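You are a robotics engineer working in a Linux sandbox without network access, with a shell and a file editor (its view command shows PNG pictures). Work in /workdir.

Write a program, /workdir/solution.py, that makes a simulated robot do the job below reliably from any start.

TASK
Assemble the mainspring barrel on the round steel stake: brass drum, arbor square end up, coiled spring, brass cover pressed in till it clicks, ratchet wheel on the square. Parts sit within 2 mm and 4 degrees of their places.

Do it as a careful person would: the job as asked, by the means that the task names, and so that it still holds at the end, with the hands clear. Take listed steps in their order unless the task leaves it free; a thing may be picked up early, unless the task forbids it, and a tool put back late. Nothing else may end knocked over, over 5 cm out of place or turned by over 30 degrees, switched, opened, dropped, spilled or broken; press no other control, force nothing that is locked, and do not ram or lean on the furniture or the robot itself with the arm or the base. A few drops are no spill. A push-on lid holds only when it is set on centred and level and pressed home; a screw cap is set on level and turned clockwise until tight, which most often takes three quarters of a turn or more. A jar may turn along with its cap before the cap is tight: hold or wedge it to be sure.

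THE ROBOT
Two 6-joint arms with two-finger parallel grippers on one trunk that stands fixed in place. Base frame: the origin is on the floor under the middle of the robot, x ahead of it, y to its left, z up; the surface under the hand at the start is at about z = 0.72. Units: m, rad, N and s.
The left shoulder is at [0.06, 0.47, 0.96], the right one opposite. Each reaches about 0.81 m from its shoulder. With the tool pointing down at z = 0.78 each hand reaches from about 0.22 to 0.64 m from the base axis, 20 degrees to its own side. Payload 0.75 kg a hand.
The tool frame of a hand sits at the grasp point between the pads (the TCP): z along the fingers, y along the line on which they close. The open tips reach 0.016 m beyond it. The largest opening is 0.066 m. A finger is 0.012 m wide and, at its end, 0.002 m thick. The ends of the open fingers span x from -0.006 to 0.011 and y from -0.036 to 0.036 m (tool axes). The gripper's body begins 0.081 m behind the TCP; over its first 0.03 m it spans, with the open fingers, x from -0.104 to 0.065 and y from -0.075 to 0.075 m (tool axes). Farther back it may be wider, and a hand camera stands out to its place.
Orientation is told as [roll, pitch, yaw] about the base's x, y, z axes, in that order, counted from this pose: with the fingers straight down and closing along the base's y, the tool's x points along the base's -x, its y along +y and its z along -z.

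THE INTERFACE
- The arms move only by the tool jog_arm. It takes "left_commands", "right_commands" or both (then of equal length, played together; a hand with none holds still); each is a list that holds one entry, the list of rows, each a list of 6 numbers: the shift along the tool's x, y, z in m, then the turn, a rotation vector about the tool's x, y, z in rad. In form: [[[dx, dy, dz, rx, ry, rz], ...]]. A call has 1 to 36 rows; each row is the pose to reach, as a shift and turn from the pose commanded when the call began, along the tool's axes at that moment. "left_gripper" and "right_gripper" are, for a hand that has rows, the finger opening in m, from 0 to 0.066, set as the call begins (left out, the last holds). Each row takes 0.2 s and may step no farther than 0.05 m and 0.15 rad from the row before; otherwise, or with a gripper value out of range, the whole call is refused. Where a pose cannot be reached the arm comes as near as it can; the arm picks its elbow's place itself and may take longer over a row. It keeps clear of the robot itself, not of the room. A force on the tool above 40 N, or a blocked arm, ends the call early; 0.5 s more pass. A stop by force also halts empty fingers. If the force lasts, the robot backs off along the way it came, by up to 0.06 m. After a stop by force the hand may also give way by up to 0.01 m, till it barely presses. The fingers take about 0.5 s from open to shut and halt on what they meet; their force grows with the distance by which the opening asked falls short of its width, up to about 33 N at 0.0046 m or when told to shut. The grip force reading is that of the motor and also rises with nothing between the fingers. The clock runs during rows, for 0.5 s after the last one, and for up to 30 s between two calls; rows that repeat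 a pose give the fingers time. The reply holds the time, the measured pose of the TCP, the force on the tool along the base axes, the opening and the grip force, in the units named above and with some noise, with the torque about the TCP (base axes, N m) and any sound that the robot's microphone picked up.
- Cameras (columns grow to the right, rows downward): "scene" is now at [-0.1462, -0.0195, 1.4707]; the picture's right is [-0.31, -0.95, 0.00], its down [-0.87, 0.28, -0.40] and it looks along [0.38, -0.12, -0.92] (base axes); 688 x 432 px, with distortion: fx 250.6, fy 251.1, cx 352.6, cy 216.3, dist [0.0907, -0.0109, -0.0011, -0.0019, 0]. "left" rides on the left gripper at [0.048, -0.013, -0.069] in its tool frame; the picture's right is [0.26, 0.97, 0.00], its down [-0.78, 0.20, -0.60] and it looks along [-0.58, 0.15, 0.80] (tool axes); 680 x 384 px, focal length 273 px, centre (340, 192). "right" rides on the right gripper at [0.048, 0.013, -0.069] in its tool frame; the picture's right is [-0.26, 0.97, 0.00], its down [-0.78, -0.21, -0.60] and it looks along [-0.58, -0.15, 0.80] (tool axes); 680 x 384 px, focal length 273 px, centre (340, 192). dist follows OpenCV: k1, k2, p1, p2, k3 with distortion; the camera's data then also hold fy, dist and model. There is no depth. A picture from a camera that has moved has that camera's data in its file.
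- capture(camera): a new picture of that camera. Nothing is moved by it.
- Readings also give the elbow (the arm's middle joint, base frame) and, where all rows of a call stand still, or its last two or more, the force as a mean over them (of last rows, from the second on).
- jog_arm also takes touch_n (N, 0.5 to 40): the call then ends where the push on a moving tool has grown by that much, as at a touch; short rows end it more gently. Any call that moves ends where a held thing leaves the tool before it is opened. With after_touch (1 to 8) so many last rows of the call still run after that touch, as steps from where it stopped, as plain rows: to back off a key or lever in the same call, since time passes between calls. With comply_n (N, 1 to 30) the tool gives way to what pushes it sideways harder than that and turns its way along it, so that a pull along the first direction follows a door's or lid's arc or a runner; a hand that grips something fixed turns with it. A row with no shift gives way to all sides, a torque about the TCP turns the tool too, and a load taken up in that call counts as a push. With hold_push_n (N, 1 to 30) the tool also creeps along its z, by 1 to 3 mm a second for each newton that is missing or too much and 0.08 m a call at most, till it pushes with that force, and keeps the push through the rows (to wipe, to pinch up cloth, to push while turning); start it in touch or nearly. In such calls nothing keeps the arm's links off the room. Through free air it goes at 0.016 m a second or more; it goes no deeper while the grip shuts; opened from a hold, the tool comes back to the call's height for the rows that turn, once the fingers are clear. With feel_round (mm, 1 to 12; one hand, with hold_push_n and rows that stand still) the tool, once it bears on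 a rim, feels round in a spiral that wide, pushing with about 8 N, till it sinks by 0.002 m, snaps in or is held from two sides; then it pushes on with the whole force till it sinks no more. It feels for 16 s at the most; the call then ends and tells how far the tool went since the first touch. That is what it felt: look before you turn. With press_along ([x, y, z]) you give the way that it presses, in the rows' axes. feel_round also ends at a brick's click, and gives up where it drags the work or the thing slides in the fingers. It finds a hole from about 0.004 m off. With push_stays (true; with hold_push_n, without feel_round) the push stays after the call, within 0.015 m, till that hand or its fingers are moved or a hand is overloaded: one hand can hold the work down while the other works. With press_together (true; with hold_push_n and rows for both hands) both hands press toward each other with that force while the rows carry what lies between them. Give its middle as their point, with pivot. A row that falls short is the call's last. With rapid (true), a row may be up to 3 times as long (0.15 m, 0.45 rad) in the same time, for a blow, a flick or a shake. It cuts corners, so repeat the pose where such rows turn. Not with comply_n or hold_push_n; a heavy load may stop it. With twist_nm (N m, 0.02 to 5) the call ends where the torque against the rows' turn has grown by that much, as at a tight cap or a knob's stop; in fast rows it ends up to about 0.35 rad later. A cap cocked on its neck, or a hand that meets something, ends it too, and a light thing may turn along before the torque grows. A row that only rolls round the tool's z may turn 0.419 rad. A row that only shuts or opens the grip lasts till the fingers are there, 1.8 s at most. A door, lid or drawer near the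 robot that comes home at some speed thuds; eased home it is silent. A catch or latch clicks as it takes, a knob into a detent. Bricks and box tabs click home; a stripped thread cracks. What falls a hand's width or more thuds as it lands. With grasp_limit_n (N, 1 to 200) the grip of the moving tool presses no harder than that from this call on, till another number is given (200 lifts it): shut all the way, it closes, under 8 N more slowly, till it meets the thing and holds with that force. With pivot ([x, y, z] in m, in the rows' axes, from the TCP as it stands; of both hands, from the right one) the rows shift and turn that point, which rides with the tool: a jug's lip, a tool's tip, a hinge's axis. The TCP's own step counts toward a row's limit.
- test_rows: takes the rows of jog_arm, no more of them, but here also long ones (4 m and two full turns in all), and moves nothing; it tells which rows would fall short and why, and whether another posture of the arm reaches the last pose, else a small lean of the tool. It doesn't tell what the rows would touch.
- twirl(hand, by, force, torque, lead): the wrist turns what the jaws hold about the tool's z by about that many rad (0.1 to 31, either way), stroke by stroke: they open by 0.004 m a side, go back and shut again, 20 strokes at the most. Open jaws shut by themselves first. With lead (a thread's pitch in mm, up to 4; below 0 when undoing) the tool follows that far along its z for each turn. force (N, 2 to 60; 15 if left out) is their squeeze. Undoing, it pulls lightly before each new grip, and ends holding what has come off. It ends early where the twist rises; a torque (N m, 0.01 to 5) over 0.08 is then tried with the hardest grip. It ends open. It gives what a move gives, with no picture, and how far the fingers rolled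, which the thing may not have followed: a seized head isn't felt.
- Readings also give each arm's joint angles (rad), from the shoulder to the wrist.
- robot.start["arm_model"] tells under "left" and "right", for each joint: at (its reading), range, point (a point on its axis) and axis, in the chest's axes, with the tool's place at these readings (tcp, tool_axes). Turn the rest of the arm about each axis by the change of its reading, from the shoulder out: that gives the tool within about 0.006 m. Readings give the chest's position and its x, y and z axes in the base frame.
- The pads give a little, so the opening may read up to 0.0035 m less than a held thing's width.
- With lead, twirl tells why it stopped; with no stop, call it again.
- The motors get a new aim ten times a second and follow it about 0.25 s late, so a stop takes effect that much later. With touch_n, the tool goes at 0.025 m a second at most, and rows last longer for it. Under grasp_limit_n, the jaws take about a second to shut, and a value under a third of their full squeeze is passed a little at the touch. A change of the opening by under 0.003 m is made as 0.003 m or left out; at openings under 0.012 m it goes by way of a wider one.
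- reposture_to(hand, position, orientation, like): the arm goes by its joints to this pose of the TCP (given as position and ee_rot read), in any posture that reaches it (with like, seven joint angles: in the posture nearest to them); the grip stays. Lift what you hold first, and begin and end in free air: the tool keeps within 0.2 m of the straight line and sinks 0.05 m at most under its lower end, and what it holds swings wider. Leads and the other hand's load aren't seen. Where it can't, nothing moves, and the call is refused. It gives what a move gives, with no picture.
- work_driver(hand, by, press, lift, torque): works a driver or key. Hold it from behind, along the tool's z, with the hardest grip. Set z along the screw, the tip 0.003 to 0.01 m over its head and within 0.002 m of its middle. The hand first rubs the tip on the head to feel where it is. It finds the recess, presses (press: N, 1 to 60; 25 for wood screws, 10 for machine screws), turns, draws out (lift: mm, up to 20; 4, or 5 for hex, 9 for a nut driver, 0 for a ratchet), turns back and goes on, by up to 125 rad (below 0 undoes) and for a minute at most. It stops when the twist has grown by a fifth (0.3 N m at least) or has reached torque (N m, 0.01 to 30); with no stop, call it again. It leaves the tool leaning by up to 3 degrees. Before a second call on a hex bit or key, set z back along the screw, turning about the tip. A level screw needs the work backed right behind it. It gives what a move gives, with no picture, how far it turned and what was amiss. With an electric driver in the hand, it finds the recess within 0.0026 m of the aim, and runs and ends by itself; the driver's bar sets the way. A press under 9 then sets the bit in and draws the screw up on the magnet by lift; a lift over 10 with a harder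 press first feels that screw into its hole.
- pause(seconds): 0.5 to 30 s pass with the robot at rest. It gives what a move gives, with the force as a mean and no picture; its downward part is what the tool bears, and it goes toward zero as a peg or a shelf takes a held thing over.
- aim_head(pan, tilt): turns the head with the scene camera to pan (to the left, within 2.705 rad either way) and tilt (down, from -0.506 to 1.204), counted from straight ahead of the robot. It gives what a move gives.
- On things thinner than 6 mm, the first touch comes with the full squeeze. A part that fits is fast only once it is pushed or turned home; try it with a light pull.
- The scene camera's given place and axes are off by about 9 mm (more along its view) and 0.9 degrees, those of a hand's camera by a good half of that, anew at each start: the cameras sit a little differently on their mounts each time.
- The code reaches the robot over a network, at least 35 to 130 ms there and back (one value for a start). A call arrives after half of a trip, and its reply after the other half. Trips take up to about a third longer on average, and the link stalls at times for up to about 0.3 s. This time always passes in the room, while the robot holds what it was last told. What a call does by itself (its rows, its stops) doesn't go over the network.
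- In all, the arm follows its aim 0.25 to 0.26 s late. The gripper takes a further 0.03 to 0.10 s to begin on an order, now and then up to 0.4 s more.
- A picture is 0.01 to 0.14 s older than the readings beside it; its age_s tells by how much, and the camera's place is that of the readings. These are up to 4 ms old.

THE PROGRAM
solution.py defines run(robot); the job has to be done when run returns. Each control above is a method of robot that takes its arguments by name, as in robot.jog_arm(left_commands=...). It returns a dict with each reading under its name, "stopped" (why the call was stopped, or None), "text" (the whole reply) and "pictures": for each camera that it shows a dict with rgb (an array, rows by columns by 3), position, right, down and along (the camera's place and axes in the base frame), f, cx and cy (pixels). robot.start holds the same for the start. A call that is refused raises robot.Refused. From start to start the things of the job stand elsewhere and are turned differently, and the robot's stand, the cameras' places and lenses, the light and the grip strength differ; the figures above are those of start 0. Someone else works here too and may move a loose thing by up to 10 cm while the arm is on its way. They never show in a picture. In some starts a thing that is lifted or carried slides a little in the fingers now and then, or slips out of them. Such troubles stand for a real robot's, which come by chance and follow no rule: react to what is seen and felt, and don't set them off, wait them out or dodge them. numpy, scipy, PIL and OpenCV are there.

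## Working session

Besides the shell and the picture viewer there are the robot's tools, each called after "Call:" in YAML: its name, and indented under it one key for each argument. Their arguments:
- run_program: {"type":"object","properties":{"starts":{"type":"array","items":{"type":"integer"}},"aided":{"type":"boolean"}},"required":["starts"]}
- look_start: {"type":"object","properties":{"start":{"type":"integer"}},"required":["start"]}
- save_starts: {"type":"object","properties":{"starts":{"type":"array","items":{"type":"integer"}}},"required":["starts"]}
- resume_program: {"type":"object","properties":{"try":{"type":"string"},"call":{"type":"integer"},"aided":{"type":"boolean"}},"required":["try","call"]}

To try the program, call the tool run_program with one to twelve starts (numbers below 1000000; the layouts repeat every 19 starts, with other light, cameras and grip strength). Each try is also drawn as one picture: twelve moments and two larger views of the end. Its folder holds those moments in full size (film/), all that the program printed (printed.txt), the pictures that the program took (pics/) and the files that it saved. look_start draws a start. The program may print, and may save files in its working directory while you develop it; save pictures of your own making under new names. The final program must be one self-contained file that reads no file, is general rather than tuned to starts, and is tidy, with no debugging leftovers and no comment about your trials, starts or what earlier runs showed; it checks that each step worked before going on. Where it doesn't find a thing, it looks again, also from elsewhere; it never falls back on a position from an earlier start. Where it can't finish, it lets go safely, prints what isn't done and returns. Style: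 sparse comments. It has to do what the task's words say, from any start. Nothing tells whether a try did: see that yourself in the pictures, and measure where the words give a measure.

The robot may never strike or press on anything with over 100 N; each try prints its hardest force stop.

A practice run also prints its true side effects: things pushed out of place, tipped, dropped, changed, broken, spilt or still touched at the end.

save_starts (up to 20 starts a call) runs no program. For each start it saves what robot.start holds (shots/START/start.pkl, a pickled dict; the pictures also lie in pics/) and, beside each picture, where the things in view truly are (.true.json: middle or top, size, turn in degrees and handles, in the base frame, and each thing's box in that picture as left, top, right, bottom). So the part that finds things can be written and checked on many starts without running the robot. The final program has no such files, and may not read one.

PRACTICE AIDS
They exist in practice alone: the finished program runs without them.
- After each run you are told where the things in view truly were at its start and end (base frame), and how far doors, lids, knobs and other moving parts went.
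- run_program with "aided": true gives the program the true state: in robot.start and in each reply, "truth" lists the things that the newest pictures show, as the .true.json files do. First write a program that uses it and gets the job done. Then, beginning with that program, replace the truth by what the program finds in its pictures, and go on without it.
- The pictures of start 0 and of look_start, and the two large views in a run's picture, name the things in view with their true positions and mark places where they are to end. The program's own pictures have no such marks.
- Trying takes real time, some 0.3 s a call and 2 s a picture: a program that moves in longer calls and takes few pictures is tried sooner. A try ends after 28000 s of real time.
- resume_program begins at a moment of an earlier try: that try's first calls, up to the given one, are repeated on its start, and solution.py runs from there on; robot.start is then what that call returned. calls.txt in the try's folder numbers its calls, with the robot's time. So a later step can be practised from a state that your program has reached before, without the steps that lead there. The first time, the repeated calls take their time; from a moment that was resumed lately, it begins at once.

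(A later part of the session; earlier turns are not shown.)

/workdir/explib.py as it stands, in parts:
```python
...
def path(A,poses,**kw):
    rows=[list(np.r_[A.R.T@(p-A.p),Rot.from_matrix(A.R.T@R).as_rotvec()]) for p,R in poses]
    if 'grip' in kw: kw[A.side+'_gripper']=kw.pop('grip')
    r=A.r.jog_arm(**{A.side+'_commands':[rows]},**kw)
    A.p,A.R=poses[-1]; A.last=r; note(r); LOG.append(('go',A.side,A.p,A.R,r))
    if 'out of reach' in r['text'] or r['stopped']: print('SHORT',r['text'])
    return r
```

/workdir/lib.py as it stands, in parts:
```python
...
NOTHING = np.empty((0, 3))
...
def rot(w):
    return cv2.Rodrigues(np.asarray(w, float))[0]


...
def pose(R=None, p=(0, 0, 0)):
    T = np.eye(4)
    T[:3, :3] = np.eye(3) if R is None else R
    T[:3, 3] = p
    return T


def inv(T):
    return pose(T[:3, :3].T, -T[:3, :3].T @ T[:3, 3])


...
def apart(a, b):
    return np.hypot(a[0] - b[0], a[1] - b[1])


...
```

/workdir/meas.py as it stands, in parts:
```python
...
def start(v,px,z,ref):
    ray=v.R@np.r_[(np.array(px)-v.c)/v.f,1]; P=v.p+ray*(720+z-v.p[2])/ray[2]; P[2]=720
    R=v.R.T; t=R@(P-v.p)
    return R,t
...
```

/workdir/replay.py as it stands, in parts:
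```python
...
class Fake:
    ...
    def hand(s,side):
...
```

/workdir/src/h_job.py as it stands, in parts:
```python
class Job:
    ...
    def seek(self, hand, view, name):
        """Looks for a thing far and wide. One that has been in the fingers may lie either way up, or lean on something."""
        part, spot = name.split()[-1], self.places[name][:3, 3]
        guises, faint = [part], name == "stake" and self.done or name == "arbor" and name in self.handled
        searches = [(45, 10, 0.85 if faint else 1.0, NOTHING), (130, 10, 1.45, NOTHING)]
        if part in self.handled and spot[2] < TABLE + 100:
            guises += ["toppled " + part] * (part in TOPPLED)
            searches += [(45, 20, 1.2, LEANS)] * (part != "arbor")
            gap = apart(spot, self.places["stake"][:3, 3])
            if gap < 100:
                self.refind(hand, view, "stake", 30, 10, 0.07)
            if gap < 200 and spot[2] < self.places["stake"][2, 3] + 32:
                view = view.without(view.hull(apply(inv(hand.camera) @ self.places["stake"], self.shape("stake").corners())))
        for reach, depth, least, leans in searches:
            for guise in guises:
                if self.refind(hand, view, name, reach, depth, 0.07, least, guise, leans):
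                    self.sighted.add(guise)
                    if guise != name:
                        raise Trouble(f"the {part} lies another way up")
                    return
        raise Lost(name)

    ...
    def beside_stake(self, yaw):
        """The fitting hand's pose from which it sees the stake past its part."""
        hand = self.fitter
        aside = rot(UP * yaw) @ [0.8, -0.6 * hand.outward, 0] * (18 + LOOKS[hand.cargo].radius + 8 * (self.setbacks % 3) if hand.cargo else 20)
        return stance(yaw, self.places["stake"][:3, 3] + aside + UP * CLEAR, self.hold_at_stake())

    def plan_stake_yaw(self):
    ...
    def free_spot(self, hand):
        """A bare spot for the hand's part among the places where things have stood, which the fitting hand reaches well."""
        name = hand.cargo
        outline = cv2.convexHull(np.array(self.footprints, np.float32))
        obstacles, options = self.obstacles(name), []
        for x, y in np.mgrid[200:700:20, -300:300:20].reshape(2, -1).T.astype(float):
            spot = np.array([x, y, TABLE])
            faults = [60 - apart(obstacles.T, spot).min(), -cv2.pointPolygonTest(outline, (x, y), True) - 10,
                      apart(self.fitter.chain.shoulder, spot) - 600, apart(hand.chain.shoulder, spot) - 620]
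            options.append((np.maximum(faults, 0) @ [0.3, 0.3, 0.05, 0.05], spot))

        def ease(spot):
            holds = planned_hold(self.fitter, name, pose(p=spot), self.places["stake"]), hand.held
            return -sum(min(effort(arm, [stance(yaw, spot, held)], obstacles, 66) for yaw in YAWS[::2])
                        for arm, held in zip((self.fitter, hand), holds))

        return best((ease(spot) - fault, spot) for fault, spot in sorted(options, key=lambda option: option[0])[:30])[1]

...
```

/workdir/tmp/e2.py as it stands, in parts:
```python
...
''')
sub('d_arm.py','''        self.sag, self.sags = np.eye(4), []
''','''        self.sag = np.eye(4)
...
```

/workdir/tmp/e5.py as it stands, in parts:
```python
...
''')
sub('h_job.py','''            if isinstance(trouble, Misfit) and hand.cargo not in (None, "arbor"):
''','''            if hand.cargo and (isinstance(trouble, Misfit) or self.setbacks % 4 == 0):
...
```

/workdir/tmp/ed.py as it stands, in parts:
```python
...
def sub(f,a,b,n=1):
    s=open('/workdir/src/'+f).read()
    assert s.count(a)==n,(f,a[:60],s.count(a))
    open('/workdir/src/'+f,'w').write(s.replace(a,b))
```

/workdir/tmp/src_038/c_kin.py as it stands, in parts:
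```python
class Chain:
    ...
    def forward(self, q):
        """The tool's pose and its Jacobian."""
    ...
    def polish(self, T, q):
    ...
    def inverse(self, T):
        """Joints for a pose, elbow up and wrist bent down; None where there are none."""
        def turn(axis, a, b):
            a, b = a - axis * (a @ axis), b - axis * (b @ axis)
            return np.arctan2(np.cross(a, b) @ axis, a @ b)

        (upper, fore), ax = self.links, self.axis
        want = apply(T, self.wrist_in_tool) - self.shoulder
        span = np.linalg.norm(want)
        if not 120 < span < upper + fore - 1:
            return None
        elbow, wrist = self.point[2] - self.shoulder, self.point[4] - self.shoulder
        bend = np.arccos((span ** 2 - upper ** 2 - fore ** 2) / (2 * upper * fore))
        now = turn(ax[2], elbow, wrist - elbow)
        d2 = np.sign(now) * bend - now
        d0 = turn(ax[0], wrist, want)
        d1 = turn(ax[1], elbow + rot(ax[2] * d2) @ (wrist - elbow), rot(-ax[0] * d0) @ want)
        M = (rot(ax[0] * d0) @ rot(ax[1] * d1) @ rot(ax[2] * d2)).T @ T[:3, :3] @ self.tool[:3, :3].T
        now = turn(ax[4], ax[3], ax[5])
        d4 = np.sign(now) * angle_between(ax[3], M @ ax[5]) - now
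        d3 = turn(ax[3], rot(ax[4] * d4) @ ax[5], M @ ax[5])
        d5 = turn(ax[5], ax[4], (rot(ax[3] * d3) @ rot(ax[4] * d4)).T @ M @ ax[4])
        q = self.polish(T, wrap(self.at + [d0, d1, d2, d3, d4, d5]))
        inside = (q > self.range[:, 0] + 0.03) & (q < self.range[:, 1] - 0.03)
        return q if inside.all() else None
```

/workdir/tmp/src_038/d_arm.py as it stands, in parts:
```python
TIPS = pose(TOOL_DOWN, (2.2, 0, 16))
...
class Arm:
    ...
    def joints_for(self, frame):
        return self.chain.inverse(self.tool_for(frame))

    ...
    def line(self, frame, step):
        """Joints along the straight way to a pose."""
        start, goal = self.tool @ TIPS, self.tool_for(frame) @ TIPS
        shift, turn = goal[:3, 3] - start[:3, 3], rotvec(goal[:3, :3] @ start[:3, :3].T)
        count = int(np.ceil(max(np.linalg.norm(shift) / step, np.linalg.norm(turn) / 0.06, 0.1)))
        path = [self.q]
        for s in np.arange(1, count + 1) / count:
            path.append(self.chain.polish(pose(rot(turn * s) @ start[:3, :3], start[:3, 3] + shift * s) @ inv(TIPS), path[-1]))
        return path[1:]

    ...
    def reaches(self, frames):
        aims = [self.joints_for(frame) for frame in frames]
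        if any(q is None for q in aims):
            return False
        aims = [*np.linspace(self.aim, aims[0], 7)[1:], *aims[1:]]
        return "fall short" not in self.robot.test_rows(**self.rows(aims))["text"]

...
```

```bash
cd /workdir; cat src/e_hand.py src/f_plan.py src/g_survey.py src/z_run.py src/b2_parts.py
```

```text
class Hand(Arm):
    """An arm with its camera, and the part that it holds."""

    def __init__(self, robot, side):
        super().__init__(robot, side)
        picture = robot.start["pictures"][side]
        camera = pose(proper(np.c_[picture["right"], picture["down"], picture["along"]]), 1000 * np.array(picture["position"]))
        self.nominal = self.tips = inv(camera) @ self.tool @ TIPS
        self.outward = 1 if side == "left" else -1
        self.cargo = self.held = None

    @property
    def camera(self):
        return self.frame @ inv(self.tips)

    def picture(self):
        return View(self.robot.capture(camera=self.side)["pictures"][self.side])

    def park(self):
        aside = pose(rot([0, 0.3, 0]), (400, 520 * self.outward, 1000))
        if np.linalg.norm((aside - self.frame)[:3, 3]) > 40:
            self.travel(aside)

    def get_ready(self):
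        shots = [(View(self.robot.start["pictures"][self.side]), 1000 * self.robot.start[self.side + "_gripper_width"])]
        self.resync()
        self.park()
        for opening in (40, 66):
            self.set_grip(opening)
            shots.append((self.picture(), self.width))
        self.calibrate(shots)

    def calibrate(self, shots):
        """Finds where the finger tips are in the camera's frame, from pictures and their openings."""
        prior = Prior(self.nominal, 8, 8, 0.006, 0.006)
        shots = [(view, finger_tips(width)) for view, width in shots]
        tries = [view.fit(shape, T, prior, (4, 3, 2, 1.4, 1, 0.7, 0.5, 0.4))
                 for view, shape in shots for T in view.candidates(shape, self.nominal, 22, 14, count=2)]
        score, self.tips = best([(0.0, self.nominal)] + [(np.mean([view.score(shape, T) for view, shape in shots]), T) for T in tries])
        D.log("calibrated", self.side, score, (inv(self.nominal) @ self.tips)[:3, 3])  #dev

    def look(self):
        """A picture without the fingers."""
        view = self.picture()
        fingers = [np.vstack([finger_corners(self.width, side, back) for back in (0, 62)]) for side in (-1, 1)]
        rest = view.without(view.hull(apply(self.tips, fingers[0])) | view.hull(apply(self.tips, fingers[1])))
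        if self.cargo == "arbor" and self.width > 5.7:
            rest.free |= view.free & view.hull(apply(self.tips @ self.held, np.vstack([circle(4.5, 45), circle(5.5, 58)])))
        return rest

    def level(self, T):
        """Corrects the readings by a thing that stands upright at this pose in the camera's frame."""
        self.sag = self.sag @ pose(swing((inv(self.tips) @ T)[:3, 2], self.frame[2, :3]))
        self.sags = [(q, sag) for q, sag in self.sags if np.linalg.norm(q - self.q) > 0.3] + [(self.q, self.sag)]

    def holds(self):
        return self.cargo is not None and self.width > 3

    def grip(self, name, place):
        self.relax()
        self.set_grip(0, 6)
        held = inv(self.frame) @ place
        self.cargo, self.held = name, shifted(held, [0, -apply(held, UP * PARTS[name].grasp)[1], 0])
        D.log("gripped", self.width, inv(held)[:3, 3], self.reply[self.side + "_finger_force"])  #dev
        if abs(self.width - PARTS[name].width) > 3.5:
            self.let_go()
            raise Lost(name)

    def let_go(self, gap=14):
        """Opens the fingers. Where they wedge in a recess, they come out of it first."""
        opening = min(66, max(self.width, PARTS[self.cargo].width) + gap)
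        self.set_grip(opening)
        for _ in range(4):
            D.log("opened", self.width - opening)  #dev
            if self.width < opening - 1.0:
                self.set_grip(self.width - 3.2)
                self.inch_up(self.lowest() + 1.5)
                self.set_grip(opening)
        self.cargo = self.held = None

    def lowest(self):
        return apply(self.frame, square(1, 0) * [4.9, self.width / 2 + 1.85, 0])[:, 2].min()

    def inch_up(self, z):
        """Aims ever higher till the fingers' lowest corner is at this height."""
        for lead in np.arange(1, 12, 1.5):
            if self.lowest() < z:
                self.glide(shifted(self.frame, UP * (z - self.lowest() + lead)), 1.5)
                D.log("inch", self.lowest() - z)  #dev

    def rise(self, z):
        """Straight up, slowly at first, till the tips or what they hold are at this height."""
        for most, step in ((18, 3), (np.inf, 10)):
            short = z - (self.frame @ self.held if self.cargo else self.frame)[2, 3]
            if short > 3:
                self.glide(shifted(self.frame, UP * min(short, most)), step)

    def look_past_cargo(self):
        """Finds how the part sits in the fingers now, and returns the rest of the picture."""
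        if self.cargo == "arbor":
            # The opening tells to which of its steps the fingers have slid.
            slid = (49 if self.width < 5.7 else 30 if self.width < 10 else 0) - inv(self.held)[2, 3]
            if slid > 5:
                self.held = self.held @ lifted(-slid) @ spun(-heading(self.held) * (self.width < 5.7))
        view = self.look()
        if self.cargo is None:
            return view
        shape = SHAPES[self.cargo]
        fit, T = recognise(view, self.cargo, shape, self.tips @ self.held, 4, 4, 0.015 if self.cargo == "spring" else 0.04)
        D.log("held", self.cargo, fit, inv(inv(self.tips) @ T)[:3, 3], "tilt", np.degrees(np.arcsin((inv(self.tips) @ T)[:2, 2])), "spin", np.degrees(heading(inv(self.tips) @ T)), "w", self.width)  #dev
        if fit < 0.8 or not self.holds():
            raise Trouble(f"the {self.cargo} does not sit well in the fingers")
        self.held = inv(self.tips) @ T
        if PARTS[self.cargo].top - inv(self.held)[2, 3] < {"spring": 1.5, "arbor": 17}.get(self.cargo, 3):
            raise Misfit(f"the {self.cargo} has slid to the very tips of the fingers")
        return view.without(view.silhouette(shape, T) | view.hull(apply(T, SAW)) * (self.cargo == "ratchet"))
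CLEAR = 92.0


def planned_hold(hand, name, *places):
    """How to hold a part for work at these places: near the tips' low corner, leaning so that the camera is over it."""
    far = max(apart(hand.chain.shoulder, T[:3, 3]) for T in places)
    lean = np.interp(far, (610, 690), (0.45, 0.62))
    return inv(pose(rot([0, lean, 0]), (23.5 if name == "toppled arbor" else -2.5, 0, PARTS[name].grasp)))


def stance(yaw, point, held):
    """The hand's pose that has a part, held like this, upright at a point."""
    R = swing(held[:3, 2], UP)
    R = rot(UP * (yaw - heading(R))) @ R
    return pose(R, point - R @ held[:3, 3])


def strain(q):
    """How badly a posture suits fine work: stretched, near a joint's end, or with a wrist that can flop."""
    excess = [0.9 - q[2], 0.8 - q[4], q[4] - 1.9, abs(q[5]) - 2.5, abs(q[3]) - 1.0, 0.25 - abs(q[3])]
    return np.sum((np.maximum(excess, 0) * [6, 4, 5, 6, 2, 2]) ** 2)


def clearance(frame, opening, obstacles):
    """How near the fingers and the gripper's body come to the points."""
    x, y, z = apply(inv(frame), obstacles).T
    fingers = np.max([np.abs(x) - 5 - 0.35 * z, np.abs(y) - opening / 2 - 2 - 0.42 * z, opening / 2 - np.abs(y), -z], 0)
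    body = np.max([97 - z, x - 106, -63 - x, np.abs(y) - 75], 0)
    return np.minimum(fingers, body).min(initial=99)


def effort(hand, frames, obstacles, opening):
    """The cost of work at these poses. The last of them is the lowest."""
    joints = [hand.joints_for(frame) for frame in frames]
    if any(q is None for q in joints) or np.ptp(joints, axis=0).max() > 2:
        return np.inf
    crowding = (max(0.0, 20 - clearance(frames[-1], opening, obstacles)) / 5) ** 2
    return max(strain(q) for q in joints) + 0.05 * np.abs(joints[0] - hand.q).sum() + crowding
TABLE = 720.0
WOOD = np.array([0.15, -0.002, 6.26])
# A thing's radius and middle height; its tint against the table's (red over blue, green, lightness) and that tint's spread.
Look = namedtuple("Look", "radius height tint spread")
LOOKS = {
    "stake": Look(42, 16, (-0.155, -0.007, -0.3), (0.06, 0.014, 0.35)),
    "drum": Look(28, 11, (0.21, 0.036, -0.45), (0.09, 0.022, 0.5)),
    "spring": Look(22, 8, (-0.235, -0.033, -0.9), (0.08, 0.025, 0.4)),
    "arbor": Look(35, 12, (-0.03, -0.025, -0.45), (0.07, 0.013, 0.3)),
    "cover": Look(22, 2, (0.04, 0.038, -0.13), (0.07, 0.014, 0.4)),
    "ratchet": Look(16, 3, (-0.13, -0.005, -0.2), (0.06, 0.014, 0.4)),
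}
LOOKS.update({"toppled " + name: LOOKS[name]._replace(height=10) for name in HUBBED})
LOOKS["toppled arbor"] = LOOKS["ratchet"]._replace(radius=8, height=10)


def tints(rgb):
    red, green, blue = np.moveaxis(rgb, -1, 0)
    total = red + green + blue + 30
    return np.stack([(red - blue) / total, (green - (red + blue) / 2) / total, np.log(total)], -1)


def blue_share(view, points):
    uv = view.project(points)
    free = sample(view.free, uv).ravel() > 0
    return (free & (tints(sample(view.rgb, uv))[:, 0, 0] < 0.02)).sum() / max(free.sum(), 1)


def ring_mean(image, inner, outer):
    """Around each pixel. Complex values are directions at twice their angle, and count as far as they point outward."""
    span = np.arange(-int(outer) - 1, int(outer) + 2)
    z = span + 1j * span[:, None]
    kernel = 1.0 * (np.abs(z) >= inner) * (np.abs(z) <= outer)
    kernel = kernel / kernel.sum() * (np.exp(2j * np.angle(z)) if np.iscomplexobj(image) else 1)
    return cv2.filter2D(image.real, -1, kernel.real) + cv2.filter2D(image.imag, -1, kernel.imag)


class Survey:
    """The head camera's picture as a map of the table."""

    CELL = 2.0

    def __init__(self, picture):
        self.eye = 1000 * np.array(picture["position"])
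        x, y = np.mgrid[190:760:self.CELL, -500:500:self.CELL]
        self.grid = np.dstack([x, y, np.full_like(x, TABLE)])
        rays = (self.grid - self.eye).reshape(-1, 3) @ proper(np.c_[picture["right"], picture["down"], picture["along"]])
        K = np.array([[picture["f"], 0, picture["cx"] - 0.5], [0, picture.get("fy", picture["f"]), picture["cy"] - 0.5], [0, 0, 1]])
        uv = cv2.projectPoints(rays, np.zeros(3), np.zeros(3), K, np.array(picture.get("dist", np.zeros(5)), float))[0]
        top = sample(picture["rgb"].astype(np.float32), uv.reshape(*x.shape, 2))
        gx, gy = slopes(cv2.GaussianBlur(top @ COLOUR_AXES.T, (0, 0), 1.0))
        self.edges = ((gx + 1j * gy) ** 2).sum(2) / ((gx ** 2 + gy ** 2).sum(2) + 9)
        self.tint = tints(top)
        # Glare and cast change the bright wood more than they change the things on it.
        wood = np.median(self.tint[(x > 300) & (x < 600) & (np.abs(y) < 300)], axis=0)
        self.tint -= WOOD + (wood - WOOD) * [0.7, 0.5, 0.7]
        self.handy = np.clip((720 - np.maximum(x + 60, np.hypot(x - 60, np.abs(y) - 470))) / 60, 0.05, 1)

    def find(self, look, doubted):
        """The likeliest place of a thing. Doubted holds the middles and radii of areas that count less."""
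        alike = np.exp(-0.5 * (((self.tint - look.tint) / look.spread) ** 2).sum(2)).astype(np.float32)
        r = look.radius / self.CELL
        inside, around = ring_mean(alike, 0, r), ring_mean(alike, 1.1 * r + 2, 1.1 * r + 8)
        response = np.maximum(inside - 1.5 * around, 0.3 * inside)
        response *= self.handy * ring_mean(self.edges, 0.85 * r - 0.7, 1.15 * r + 0.7)
        feet = self.grid + (self.eye - self.grid) * [1, 1, 0] * look.height / (self.eye[2] - TABLE)
        for point, radius in doubted:
            response[apart(np.moveaxis(feet, -1, 0), point) < radius] *= 0.2
        self.peak, self.response, self.feet = response.max(), response, feet  #dev
        return feet.reshape(-1, 3)[response.argmax()]
def run(robot):
    job = Job(robot)
    try:
        job.assemble()
    except (Trouble, robot.Refused) as trouble:
        print(f"Not done: {', '.join(name for name in ORDER if name not in job.done)}, because {trouble}.")
        job.give_up()
    else:
        print("The barrel is assembled.")
def turned(profile, rings, walls=()):
    """A lathe part. The rings and walls that show are given by their corners in the profile."""
    return Shape([profile[i] for i in rings], [(*profile[i], profile[i + 1][1]) for i in walls], profiles=[profile])


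def prism(half, z0, z1):
    edges = loop(square(half, z0)) + loop(square(half, z1)) + list(zip(square(half, z0), square(half, z1)))
    return Shape(lines=edges, boxes=[(half, z0, z1)])


def finger_corners(width, side, back):
    """Near-outer, near-inner and far-inner edge of a finger, so far back from its tip."""
    return np.array([[-4.9 - 0.21 * back, side * (width / 2 + 1.85 + 0.42 * back), back],
                     [-4.9 - 0.30 * back, side * (width / 2 + 0.094 * back), back],
                     [4.9 + 0.35 * back, side * (width / 2 + 0.094 * back), back]])


def finger_tips(width):
    lines = []
    for side in (-1, 1):
        tip, near, far = (finger_corners(width, side, back) for back in (0, 1, 22))
        lines += [(near[0], far[0]), (near[2], far[2]), (tip[1] + [1, 0, 0], tip[2] - [1, 0, 0])]
    return Shape(lines=lines)


SAW = np.stack([circle(14.5, 3, 24), apply(spun(0.267), circle(17.4, 3, 24))], 1).reshape(-1, 3)
SQUARE_HOLE = Shape(lines=loop(square(2.9, 11)))
TOOTHLESS = {"ratchet": turned([(3.2, 0), (15.5, 0), (15.5, 3), (7.5, 3), (7.5, 11), (3.2, 11)], range(2, 6), [3]),
             "toppled ratchet": Shape([(3.2, 11), (15.8, 11)])}
SHAPES = {
    "stake": turned([(4.4, 5), (0, 5), (0, 0), (40, 0), (40, 28.8), (39, 29.8), (31.6, 29.8), (30.45, 28.8), (30.45, 26), (4.4, 26)],
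                    range(3, 10), [3]),
    "drum": turned([(4.3, 0), (29, 0), (29, 4.7), (26.3, 4.7), (26.3, 23.2), (23.9, 23.2), (23.9, 20), (22, 20), (22, 3.8), (4.8, 3.8)],
                   range(3, 10), [3]),
    "arbor": turned([(0, 0), (4, 0), (4, 12), (7, 12), (7, 26.5), (5.5, 28.5), (4, 28.5), (4, 39.3), (0, 39.3)], range(1, 8), [1, 3, 6])
    + prism(2.65, 39.3, 57),
    "spring": turned([(9.2, 0), (20.2, 0), (20.2, 15), (9.2, 15)], range(4), [1]),
    "cover": turned([(4.05, 0), (23.3, 0), (23.3, 2.6), (8.95, 2.6), (7.9, 3.65), (7.9, 10.7), (4.05, 10.7)], range(1, 7), [4]),
    "ratchet": turned([(0, 0), (14.3, 0), (14.3, 3), (7.5, 3), (7.5, 11), (0, 11)], [3, 4], [3]) + Shape(lines=loop(SAW)) + SQUARE_HOLE,
    "block": prism(30, 0, 22),
}
ARBOR_OVER_BLOCK = Group([(SHAPES["arbor"], np.eye(4))], [(SHAPES["block"], lifted(-10))])
# The pose of a part that has fallen over, on its place.
TOPPLED = {"cover": pose(TOOL_DOWN, UP * 10.7), "ratchet": pose(TOOL_DOWN, UP * 11), "arbor": pose(rot([0, -np.pi / 2, 0]), (28.5, 0, 7))}
SHAPES.update({
    "arbor in block": Group([(SHAPES["arbor"], np.eye(4)), (SHAPES["block"], lifted(-10))]),
    "cover hub": Shape([(7.9, 10.7)]),
    "ratchet hub": Shape([(7.5, 11)]),
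    "toppled cover": turned([(4.05, 8.1), (23.3, 8.1), (23.3, 10.7), (4.05, 10.7)], range(1, 4)),
    "toppled ratchet": Shape(lines=loop(apply(TOPPLED["ratchet"], SAW * [1, 1, 0]))),
    "toppled arbor": Group([(turned([(0, 0), (4, 0), (4, 12), (7, 12), (7, 26.5), (5.5, 28.5), (4, 28.5), (4, 39.3), (3, 39.3), (3, 57), (0, 57)],
                                    (1, 3, 4, 7, 9), (1, 3, 6, 8)), TOPPLED["arbor"])]),
})

RIM, SPRING_RELEASE = 49.2, 42.8
# Over the table: a part's foot when seated, and where it enters. Over its foot: its top and the finger tips. Its width there.
Part = namedtuple("Part", "seat entry top grasp width")
PARTS = {
    "drum": Part(26.0, 29.8, 23.2, 11.5, 52.6),
    "arbor": Part(17.7, 29.7, 57.0, 23.0, 13.0),
    "spring": Part(29.7, RIM, 15.0, 10.0, 41.2),
    "cover": Part(46.1, 74.7, 10.7, 5.0, 14.5),
    "ratchet": Part(57.0, 74.7, 11.0, 5.3, 13.5),
    "toppled cover": Part(None, None, 10.7, 2.5, 46.0),
    "toppled ratchet": Part(None, None, 11.0, 2.5, 31.5),
    "toppled arbor": Part(None, None, 14.0, 2.5, 6.7),
}
ORDER = ("drum", "arbor", "spring", "cover", "ratchet")
KEYED = ("arbor", "ratchet", "toppled arbor", "toppled ratchet")
HUBBED = ("cover", "ratchet")
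LEANS = np.vstack([circle(0.35, 0, 8), circle(0.7, 0, 14), circle(1.0, 0, 18), circle(1.25, 0, 18)])
```

```bash
cd /workdir; cp -r src tmp/src_045; cat > tmp/e1.py <<'EOF'
import sys
sys.path.insert(0,'tmp')
from ed import sub
sub('h_job.py', '''        searches = [(45, 10, 0.85 if faint else 1.0, NOTHING), (130, 10, 1.45, NOTHING)]''',
 '''        searches = [(45, 10, 0.85 if faint else 0.9 if part == "ratchet" else 1.0, NOTHING), (130, 10, 1.45, NOTHING)]''')
sub('d_arm.py', '''        """Joints along the straight way to a pose."""''', '''        """Joints along the straight way to a pose, as far as the arm reaches."""''')
sub('d_arm.py', '''            path.append(self.chain.polish(pose(rot(turn * s) @ start[:3, :3], start[:3, 3] + shift * s) @ inv(TIPS), path[-1]))
        return path[1:]''', '''            tool = pose(rot(turn * s) @ start[:3, :3], start[:3, 3] + shift * s) @ inv(TIPS)
            q = self.chain.polish(tool, path[-1])
            if np.linalg.norm((self.chain.forward(q)[0] - tool)[:3, 3]) > 1 or not self.chain.allows(q, 0.005):
                D.log("LINE CUT", s, q)  #dev
                break
            path.append(q)
        return path[1:] or path''')
sub('c_kin.py', '''        inside = (q > self.range[:, 0] + 0.03) & (q < self.range[:, 1] - 0.03)
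        return q if inside.all() else None''', '''        return q if self.allows(q, 0.03) else None

    def allows(self, q, margin):
        return np.all((q > self.range[:, 0] + margin) & (q < self.range[:, 1] - margin))''')
sub('h_job.py', '''        hand = self.fitter
        for _ in range(4):
            spot = self.places["stake"][:3, 3]
            if hand.cargo or self.stake_yaw is None or hand.joints_for(self.beside_stake(self.stake_yaw)) is None:''',
'''        hand = self.fitter
        for again in range(4):
            spot = self.places["stake"][:3, 3]
            if again or hand.cargo or self.stake_yaw is None or hand.joints_for(self.beside_stake(self.stake_yaw)) is None:''')
sub('h_job.py', '''                      apart(self.fitter.chain.shoulder, spot) - 600, apart(hand.chain.shoulder, spot) - 620]
            options.append((np.maximum(faults, 0) @ [0.3, 0.3, 0.05, 0.05], spot))''',
'''                      apart(self.fitter.chain.shoulder, spot) - 600, apart(hand.chain.shoulder, spot) - 620, 350 - x]
            options.append((np.maximum(faults, 0) @ [0.3, 0.3, 0.05, 0.05, 0.04], spot))''')
EOF
python3 tmp/e1.py && python3 build.py && cp tmp/sol_dev.py solution.py && python3 -c "import solution; print('ok')"; cat tmp/sol_dev.py; cat src/b1_shape.py src/b3_view.py
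```

```text
ok
import sys; sys.path.insert(0,'/workdir')
import lib, devlog
def run(robot):
    devlog.wrap_run(robot, lib.run)
def square(half, z):
    return np.array([[half, half, z], [-half, half, z], [-half, -half, z], [half, -half, z]], float)


def circle(r, z, n=32):
    a = np.arange(n) * 2 * np.pi / n
    return np.c_[r * np.cos(a), r * np.sin(a), np.full(n, z)]


def loop(P):
    return list(zip(P, np.roll(P, -1, axis=0)))


class Shape:
    """The edges that a thing shows, and the bodies that hide them. It stands on z = 0."""

    def __init__(self, rings=(), walls=(), lines=(), profiles=(), boxes=()):
        self.rings = np.reshape(rings, (-1, 2)).astype(float)
        self.walls = np.reshape(walls, (-1, 3)).astype(float)
        self.lines = np.reshape(lines, (-1, 2, 3)).astype(float)
        self.boxes = np.reshape(boxes, (-1, 3)).astype(float)
        self.faces = np.reshape([f for p in profiles for f in loop(np.array(p, float))], (-1, 2, 2))

    def __add__(self, other):
        both = Shape()
        for name in vars(both):
            setattr(both, name, np.concatenate([getattr(self, name), getattr(other, name)]))
        return both

    def corners(self):
        return np.vstack([circle(r, z) for r, z in self.rings] + [self.lines.reshape(-1, 3)])

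    def hides(self, P, eye, skin=0.3):
        D = unit(eye - P) + 1e-9
        (r0, z0), (r1, z1) = self.faces.transpose(1, 2, 0)[..., None]
        z1 = np.where(np.abs(z1 - z0) < 1e-3, z0 + 1e-3, z1)
        slope = (r1 - r0) / (z1 - z0)
        r = r0 + slope * (P[:, 2] - z0)
        a = (D[:, :2] ** 2).sum(1) - (slope * D[:, 2]) ** 2
        b = (P[:, :2] * D[:, :2]).sum(1) - r * slope * D[:, 2]
        root = b * b - a * ((P[:, :2] ** 2).sum(1) - r * r)
        out = np.zeros(len(P), bool)
        for sign in (-1, 1):
            s = (sign * np.sqrt(np.abs(root)) - b) / a
            part = (P[:, 2] + s * D[:, 2] - z0) / (z1 - z0)
            out |= ((root > 0) & (s > skin) & (part > 0) & (part < 1)).any(0)
        for half, low, high in self.boxes:
            s = (np.array([[-half, -half, low], [half, half, high]])[:, None] - P) / D
            out |= s.max(0).min(1) > np.maximum(s.min(0).max(1), 0) + skin
        return out

    def edges(self, eye, step):
        """Points on the edges that show from the eye, with the edges' directions."""
        points, ways = [], []
        for r, z in self.rings:
            P = circle(r, z, int(max(8, 2 * np.pi * r / step)))
            points.append(P)
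            ways.append(P[:, [1, 0, 2]] * [-1 / r, 1 / r, 0])
        lines = list(self.lines)
        far = np.hypot(eye[0], eye[1])
        for r, z0, z1 in self.walls[self.walls[:, 0] < far]:
            for a in np.arctan2(eye[1], eye[0]) + np.array([-1, 1]) * np.arccos(r / far):
                lines.append([np.array([(r + 0.01) * np.cos(a), (r + 0.01) * np.sin(a), z]) for z in (z0, z1)])
        for a, b in lines:
            n = int(np.linalg.norm(np.cross(b - a, unit(eye - a))) / step + 0.3)
            points.append(a + np.outer((np.arange(n) + 0.5) / max(n, 1), b - a))
            ways.append(np.tile(unit(b - a), (n, 1)))
        points, ways = np.vstack(points), np.vstack(ways)
        shown = ~self.hides(points, eye)
        return points[shown], ways[shown]


class Group:
    """Shapes with their poses. They hide each other; screens only hide."""

    def __init__(self, members, screens=()):
        self.members, self.screens = list(members), list(screens)

    def corners(self):
        return np.vstack([apply(T, shape.corners()) for shape, T in self.members])

    def edges(self, eye, step):
        points, ways = [], []
        for shape, T in self.members:
            P, W = shape.edges(apply(inv(T), eye), step)
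            P, W = apply(T, P), W @ T[:3, :3].T
            for other, U in self.members + self.screens:
                if other is not shape:
                    shown = ~other.hides(apply(inv(U), P), apply(inv(U), eye))
                    P, W = P[shown], W[shown]
            points.append(P)
            ways.append(W)
        return np.vstack(points), np.vstack(ways)
COLOUR_AXES = np.array([[0.33, 0.34, 0.33], [0.9, -0.9, 0.0], [0.4, 0.4, -0.8]], np.float32)


def sample(image, uv):
    uv = np.asarray(uv, np.float32).reshape(len(uv), -1, 2)
    return cv2.remap(image, uv, None, cv2.INTER_LINEAR, borderMode=cv2.BORDER_CONSTANT)


def slopes(image):
    return [cv2.Scharr(image, cv2.CV_32F, dx, 1 - dx, scale=1 / 32) for dx in (1, 0)]


class View:
    """A picture in which shapes are looked for. Poses are in the camera's frame."""

    def __init__(self, picture):
        self.rgb = picture["rgb"].astype(np.float32)
        self.K = np.array([[picture["f"], 0, picture["cx"] - 0.5], [0, picture["f"], picture["cy"] - 0.5], [0, 0, 1]])
        self.f = picture["f"]
        self.levels = [cv2.GaussianBlur(self.rgb, (0, 0), 0.55) @ COLOUR_AXES.T]
        for _ in range(2):
            self.levels.append(cv2.pyrDown(self.levels[-1]))
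        self.gx, self.gy = slopes(self.levels[0])
        self.free = np.zeros(self.rgb.shape[:2], np.uint8)
        self.free[3:-3, 3:-3] = 1

    def softened(self, blur):
        new = copy.copy(self)
        new.levels = [cv2.GaussianBlur(level, (0, 0), blur / 2 ** i) for i, level in enumerate(self.levels)]
        new.gx, new.gy = slopes(new.levels[0])
        return new

    def project(self, P):
        return P[..., :2] / np.maximum(P[..., 2:], 1.0) * self.f + self.K[:2, 2]

    def hull(self, P):
        out = np.zeros_like(self.free)
        uv = np.clip(self.project(P), -3000, 3000)
        return cv2.fillConvexPoly(out, cv2.convexHull(np.round(uv).astype(np.int32)), 1)

    def silhouette(self, shape, T):
        out = np.zeros_like(self.free)
        for face in shape.faces:
            a, b = (np.round(self.project(apply(T, circle(*corner)))).astype(np.int32) for corner in face)
            for quad in np.stack([a, b, np.roll(b, 1, 0), np.roll(a, 1, 0)], 1):
                cv2.fillConvexPoly(out, cv2.convexHull(quad), 1)
        for half, low, high in shape.boxes:
            out |= self.hull(apply(T, np.vstack([square(half, low), square(half, high)])))
        return out

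    def without(self, mask, margin=2):
        new = copy.copy(self)
        new.free = self.free & (1 - cv2.dilate(mask, np.ones((2 * margin + 1,) * 2, np.uint8)))
        return new

    def outline(self, shape, T, gap=2.0):
        """The shape's edge points that are in plain view, and the share of all that they make up."""
        depth = apply(T, shape.corners().mean(0))[2]
        P, ways = shape.edges(inv(T)[:3, 3], gap * max(depth, 30) / self.f)
        if not len(P):
            return P, ways, 0.0
        free = sample(self.free, self.project(apply(T, P))).ravel() > 0
        return P[free], ways[free], free.mean()

    def crossings(self, T, P, ways, reach):
        """For each edge point: its place and normal in the picture, and the picture's edges along that normal."""
        X = apply(T, P)
        uv = self.project(X)
        t = unit(self.project(X + 0.1 * ways @ T[:3, :3].T) - uv + 1e-9)
        n = t[:, ::-1] * [-1, 1]
        s = np.arange(-np.ceil(reach) - 1, np.ceil(reach) + 1.01, 0.5)
        at = uv[:, None] + s[:, None] * n[:, None]
        gx, gy = (sum(sample(g, at + k * t[:, None]) for k in (-1, 0, 1)) / 3 for g in (self.gx, self.gy))
        across, along = (np.linalg.norm(gx * d[:, None, :1] + gy * d[:, None, 1:], axis=2) for d in (n, t))
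        before, peak, after = across[:, :-4], across[:, 2:-2], across[:, 4:]
        crest = (peak >= across[:, 1:-3]) & (peak > across[:, 3:-1])
        offset = s[2:-2] + np.clip(0.5 * (before - after) / np.minimum(before - 2 * peak + after, -1e-3), -0.6, 0.6)
        along = along[:, 2:-2]
        strength = crest * np.maximum(peak ** 2 - 3 * along ** 2, 0) / (peak ** 2 + along ** 2 + 25)
        return X, n, offset, strength

    def score(self, shape, T):
        P, ways, share = self.outline(shape, T)
        if len(P) < 12:
            return 0.0
        _, _, offset, strength = self.crossings(T, P, ways, 1)
        return float((strength * np.exp(-0.5 * (offset / 0.6) ** 2)).max(1).mean() * min(1, 0.7 + share))

    def fit(self, shape, T, prior, spreads=(2.0, 1.4, 1.0, 0.7, 0.5, 0.4)):
        """Moves the shape till its edges lie on the picture's."""
        for i, spread in enumerate(spreads):
            if i % 3 == 0:
                P, ways, _ = self.outline(shape, T)
            if len(P) < 12:
                break
            X, n, offset, strength = self.crossings(T, P, ways, 2.2 * spread)
            pull = np.c_[n, -(n * X[:, :2]).sum(1) / X[:, 2]] * (self.f / X[:, 2:]) @ T[:3, :3]
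            J = np.c_[pull, np.cross(P - prior.pivot, pull)]
            error, stiffness = prior.pull(T)
            x = np.zeros(6)
            for _ in range(3):
                w = strength * np.exp(-0.5 * ((offset - (J @ x)[:, None]) / spread) ** 2)
                w /= (w.sum(1, keepdims=True) + 0.15) * max(1.0, spread) ** 2
                x = np.linalg.solve(J.T * w.sum(1) @ J + stiffness, J.T @ (w * offset).sum(1) - stiffness @ error)
            T = T @ prior.step(x)
        return T

    def settle(self, shape, T, prior):
        """The best of several fits, begun around T. Returns its score and pose."""
        def rated(T):
            return self.score(shape, T) * prior.credit(T), T

        kept = best(rated(self.fit(shape, T, p, (3.0, 2.2, 1.6, 1.2, 0.8, 0.5))) for p in (prior, prior.untiltable()))
        tilt = min(prior.tilt, 0.05)
        for _ in range(2):
            before, T = kept
            pivot = apply(T, prior.pivot)
            nudges = [shifted(T, pivot * s * min(0.03, prior.along / pivot[2])) for s in (-1, 1)]
            nudges += [T @ prior.step(s * tilt * np.eye(6)[i]) for i in (3, 4) for s in (-1, 1) if tilt > 0.015]
            for N in nudges:
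                kept = best([kept, rated(self.fit(shape, N, prior, (1.4, 0.9, 0.6)))])
            if kept[0] < before + 0.02:
                break
        return rated(self.fit(shape, kept[1], prior, (0.6, 0.5, 0.4)))

    def shake(self, shape, kept, prior, enough):
        """Fits anew from all round a scored pose, since one ring of a shape may have taken another's place."""
        for nudge in np.random.default_rng(0).normal(size=(80, 6)) * [1.5, 1.5, 5, 0.06, 0.06, 0]:
            if kept[0] < enough:
                T = self.fit(shape, kept[1] @ prior.step(nudge), prior, (2.2, 1.6, 1.2, 0.8, 0.6, 0.5))
                kept = best([kept, (self.score(shape, T) * prior.credit(T), T)])
        return kept

    def candidates(self, shape, T, reach, depth_error, spins=(0.0,), count=4):
        """The likeliest poses of the shape on the plane of T, within reach of it."""
        corners = shape.corners()
        middle = corners[:, 2].mean()
        grain = np.hypot(corners[:, 0], corners[:, 1]).max() / 20
        height = inv(T)[2, 3] - middle
        tile = min(2 * reach, 0.25 * height)
        steps = int(np.ceil(reach / tile - 0.5))
        scales = 1 + 0.05 * np.arange(-round(30 * depth_error / height), round(30 * depth_error / height) + 1)
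        found = []
        for x, y in tile * (np.mgrid[-steps:steps + 1, -steps:steps + 1].reshape(2, -1).T):
            if np.hypot(x, y) < reach + 0.7 * tile:
                found += self.search_tile(shape, T @ pose(p=(x, y, 0)), middle, tile, grain, scales, spins)
        kept = []
        for _, C in sorted(found, key=lambda f: -f[0]):
            spot = self.project(apply(C, UP * middle))
            if len(kept) < count and all(np.linalg.norm(spot - s) > 3 * grain * self.f / C[2, 3] for s, _ in kept):
                kept.append((spot, C))
        return [C for _, C in kept]

    def search_tile(self, shape, T, middle, tile, grain, scales, spins):
        eye, centre = inv(T)[:3, 3], apply(T, UP * middle)
        spot = self.project(centre)
        margin = 0.5 * tile * self.f / max(centre[2], 1)
        if centre[2] < 30 or np.any(spot < -margin) or np.any(spot > np.add(self.free.shape[::-1], margin)) \
                or np.hypot(eye[0], eye[1]) > 2.2 * (eye[2] - middle):
            return []
        templates = []
        for spin in spins:
            P, ways = (v @ spun(spin)[:3, :3].T for v in shape.edges(apply(spun(-spin), eye), 1.5 * grain))
            a, b = ((eye + (X - eye) * (middle - eye[2]) / (X[:, 2:] - eye[2]))[:, :2] for X in (P, P + 0.1 * ways))
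            twice = 2 * np.arctan2(*(b - a).T[::-1])
            templates += [(spin, s, a * s / grain, -np.cos(twice), -np.sin(twice)) for s in scales]
        shift = int(tile / grain / 2) + 2
        half = int(max(np.abs(t[2]).max() for t in templates)) + 2
        size = 2 * (half + shift) + 1
        plane = np.array([[grain, 0, -grain * (half + shift)], [0, grain, -grain * (half + shift)], [0, 0, 1]])
        H = self.K @ np.c_[T[:3, :2], centre] @ plane
        level = int(np.clip(np.log2(grain * self.f / centre[2]) + 0.5, 0, 2))
        flags = cv2.INTER_LINEAR | cv2.WARP_INVERSE_MAP
        top = cv2.warpPerspective(self.levels[level], np.diag([0.5 ** level, 0.5 ** level, 1]) @ H, (size, size), flags=flags)
        free = cv2.erode(cv2.warpPerspective(self.free, H, (size, size), flags=flags), np.ones((3, 3), np.uint8))
        if free.mean() < 0.15:
            return []
        gx, gy = slopes(cv2.GaussianBlur(top, (0, 0), 0.5))
        xx, yy, xy = (gx * gx).sum(2), (gy * gy).sum(2), (gx * gy).sum(2)
        plus, cross = (free * m / (xx + yy + 36) for m in (xx - yy, 2 * xy))
        found = []
        for spin, s, uv, cos, sin in templates:
            u, v = np.round(uv + half).astype(int).T
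            response = 0
            for field, weights in ((plus, cos), (cross, sin)):
                kernel = np.zeros((2 * half + 1,) * 2, np.float32)
                np.add.at(kernel, (v, u), weights / len(u))
                response = response + cv2.matchTemplate(field, kernel, cv2.TM_CCORR)
            _, value, _, at = cv2.minMaxLoc(response)
            C = T @ pose(p=np.r_[(np.array(at) - shift) * grain, 0]) @ spun(spin)
            found.append((value, shifted(C, apply(C, UP * middle) * (1 / s - 1))))
        return found


class Prior:
    """A pose as expected, and by how much it may be off: across, along its z, in tilt and in spin."""

    def __init__(self, T, across, along, tilt, spin=1e-4, height=0.0):
        self.T, self.along, self.tilt, self.pivot = T, along, tilt, UP * height
        self.stiffness = np.diag(1 / np.array([across, across, along, tilt, tilt, spin]) ** 2)

    def step(self, x):
        R = rot(x[3:])
        return pose(R, x[:3] + self.pivot - R @ self.pivot)

    def pull(self, T):
        shift = (apply(T, self.pivot) - apply(self.T, self.pivot)) @ T[:3, :3]
        axis = self.T[:3, 2] @ T[:3, :3]
        return np.r_[shift, axis[1], -axis[0], 0], self.stiffness

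    def credit(self, T):
        error, stiffness = self.pull(T)
        return 1 / (1 + (error @ stiffness @ error / 30) ** 2)

    def untiltable(self):
        new = copy.copy(self)
        new.stiffness = self.stiffness * [1, 1, 1, 300, 300, 1]
        return new


def recognise(view, name, shape, T, reach, depth, tilt, leans=NOTHING):
    """Looks for a thing near a pose in the camera's frame, also tipped by the leans. Returns the fit, over 1 if good, and the pose."""
    middle, wide = shape.corners()[:, 2].mean(), reach > 20
    if name == "spring":
        view = view.softened(1.0)
    spins = {"arbor": YAWS[:12], "toppled arbor": YAWS}.get(name, YAWS[:1]) if wide else YAWS[:1]
    plain = TOOTHLESS.get(name, shape)
    starts = view.candidates(plain, T, reach, depth, spins, 4 if wide else 2) + [T]
    for way in circle(0.15, 0, 6) if shape is SHAPES["arbor"] and wide else leans:
        starts += view.candidates(plain, T @ lifted(middle) @ pose(rot(way)) @ lifted(-middle), reach, depth, spins[::2], 2)
    if len(leans):
        starts = [view.fit(plain, C, Prior(C, 8, depth, tilt, height=middle)) for C in starts]
        starts = sorted(starts, key=lambda C: -view.score(plain, C))[:5]
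    if name in TOOTHLESS and wide:
        starts = [view.settle(plain, C, Prior(C, 8, depth, tilt, height=middle))[1] for C in starts]
        starts = [C @ spun(k * np.pi / 36) for C in starts for k in range(3)]
    spin = 0.1 if name in KEYED else 1e-4
    score, T, start = best((*view.settle(shape, C, Prior(C, 8, depth, tilt, spin, middle)), C) for C in starts)
    if wide and name != "spring" and score > 0.2:
        score, T = view.shake(shape, (score, T), Prior(pose(start[:3, :3], T[:3, 3]), 8, 1.5 * depth, tilt, spin, middle), 0.54)
    if name in TOOTHLESS:
        hole, T = best((view.score(SQUARE_HOLE, U), U) for U in (T @ spun(k * np.pi / 12) for k in range(-2, 4)))
        score += hole
    D.show(view, [(shape, T)], f"{name} {score:.2f}")  #dev
    return score / {"ratchet": 0.52, "spring": 0.33, "toppled cover": 0.48, "toppled ratchet": 0.52, "toppled arbor": 0.25}.get(name, 0.36), T
```

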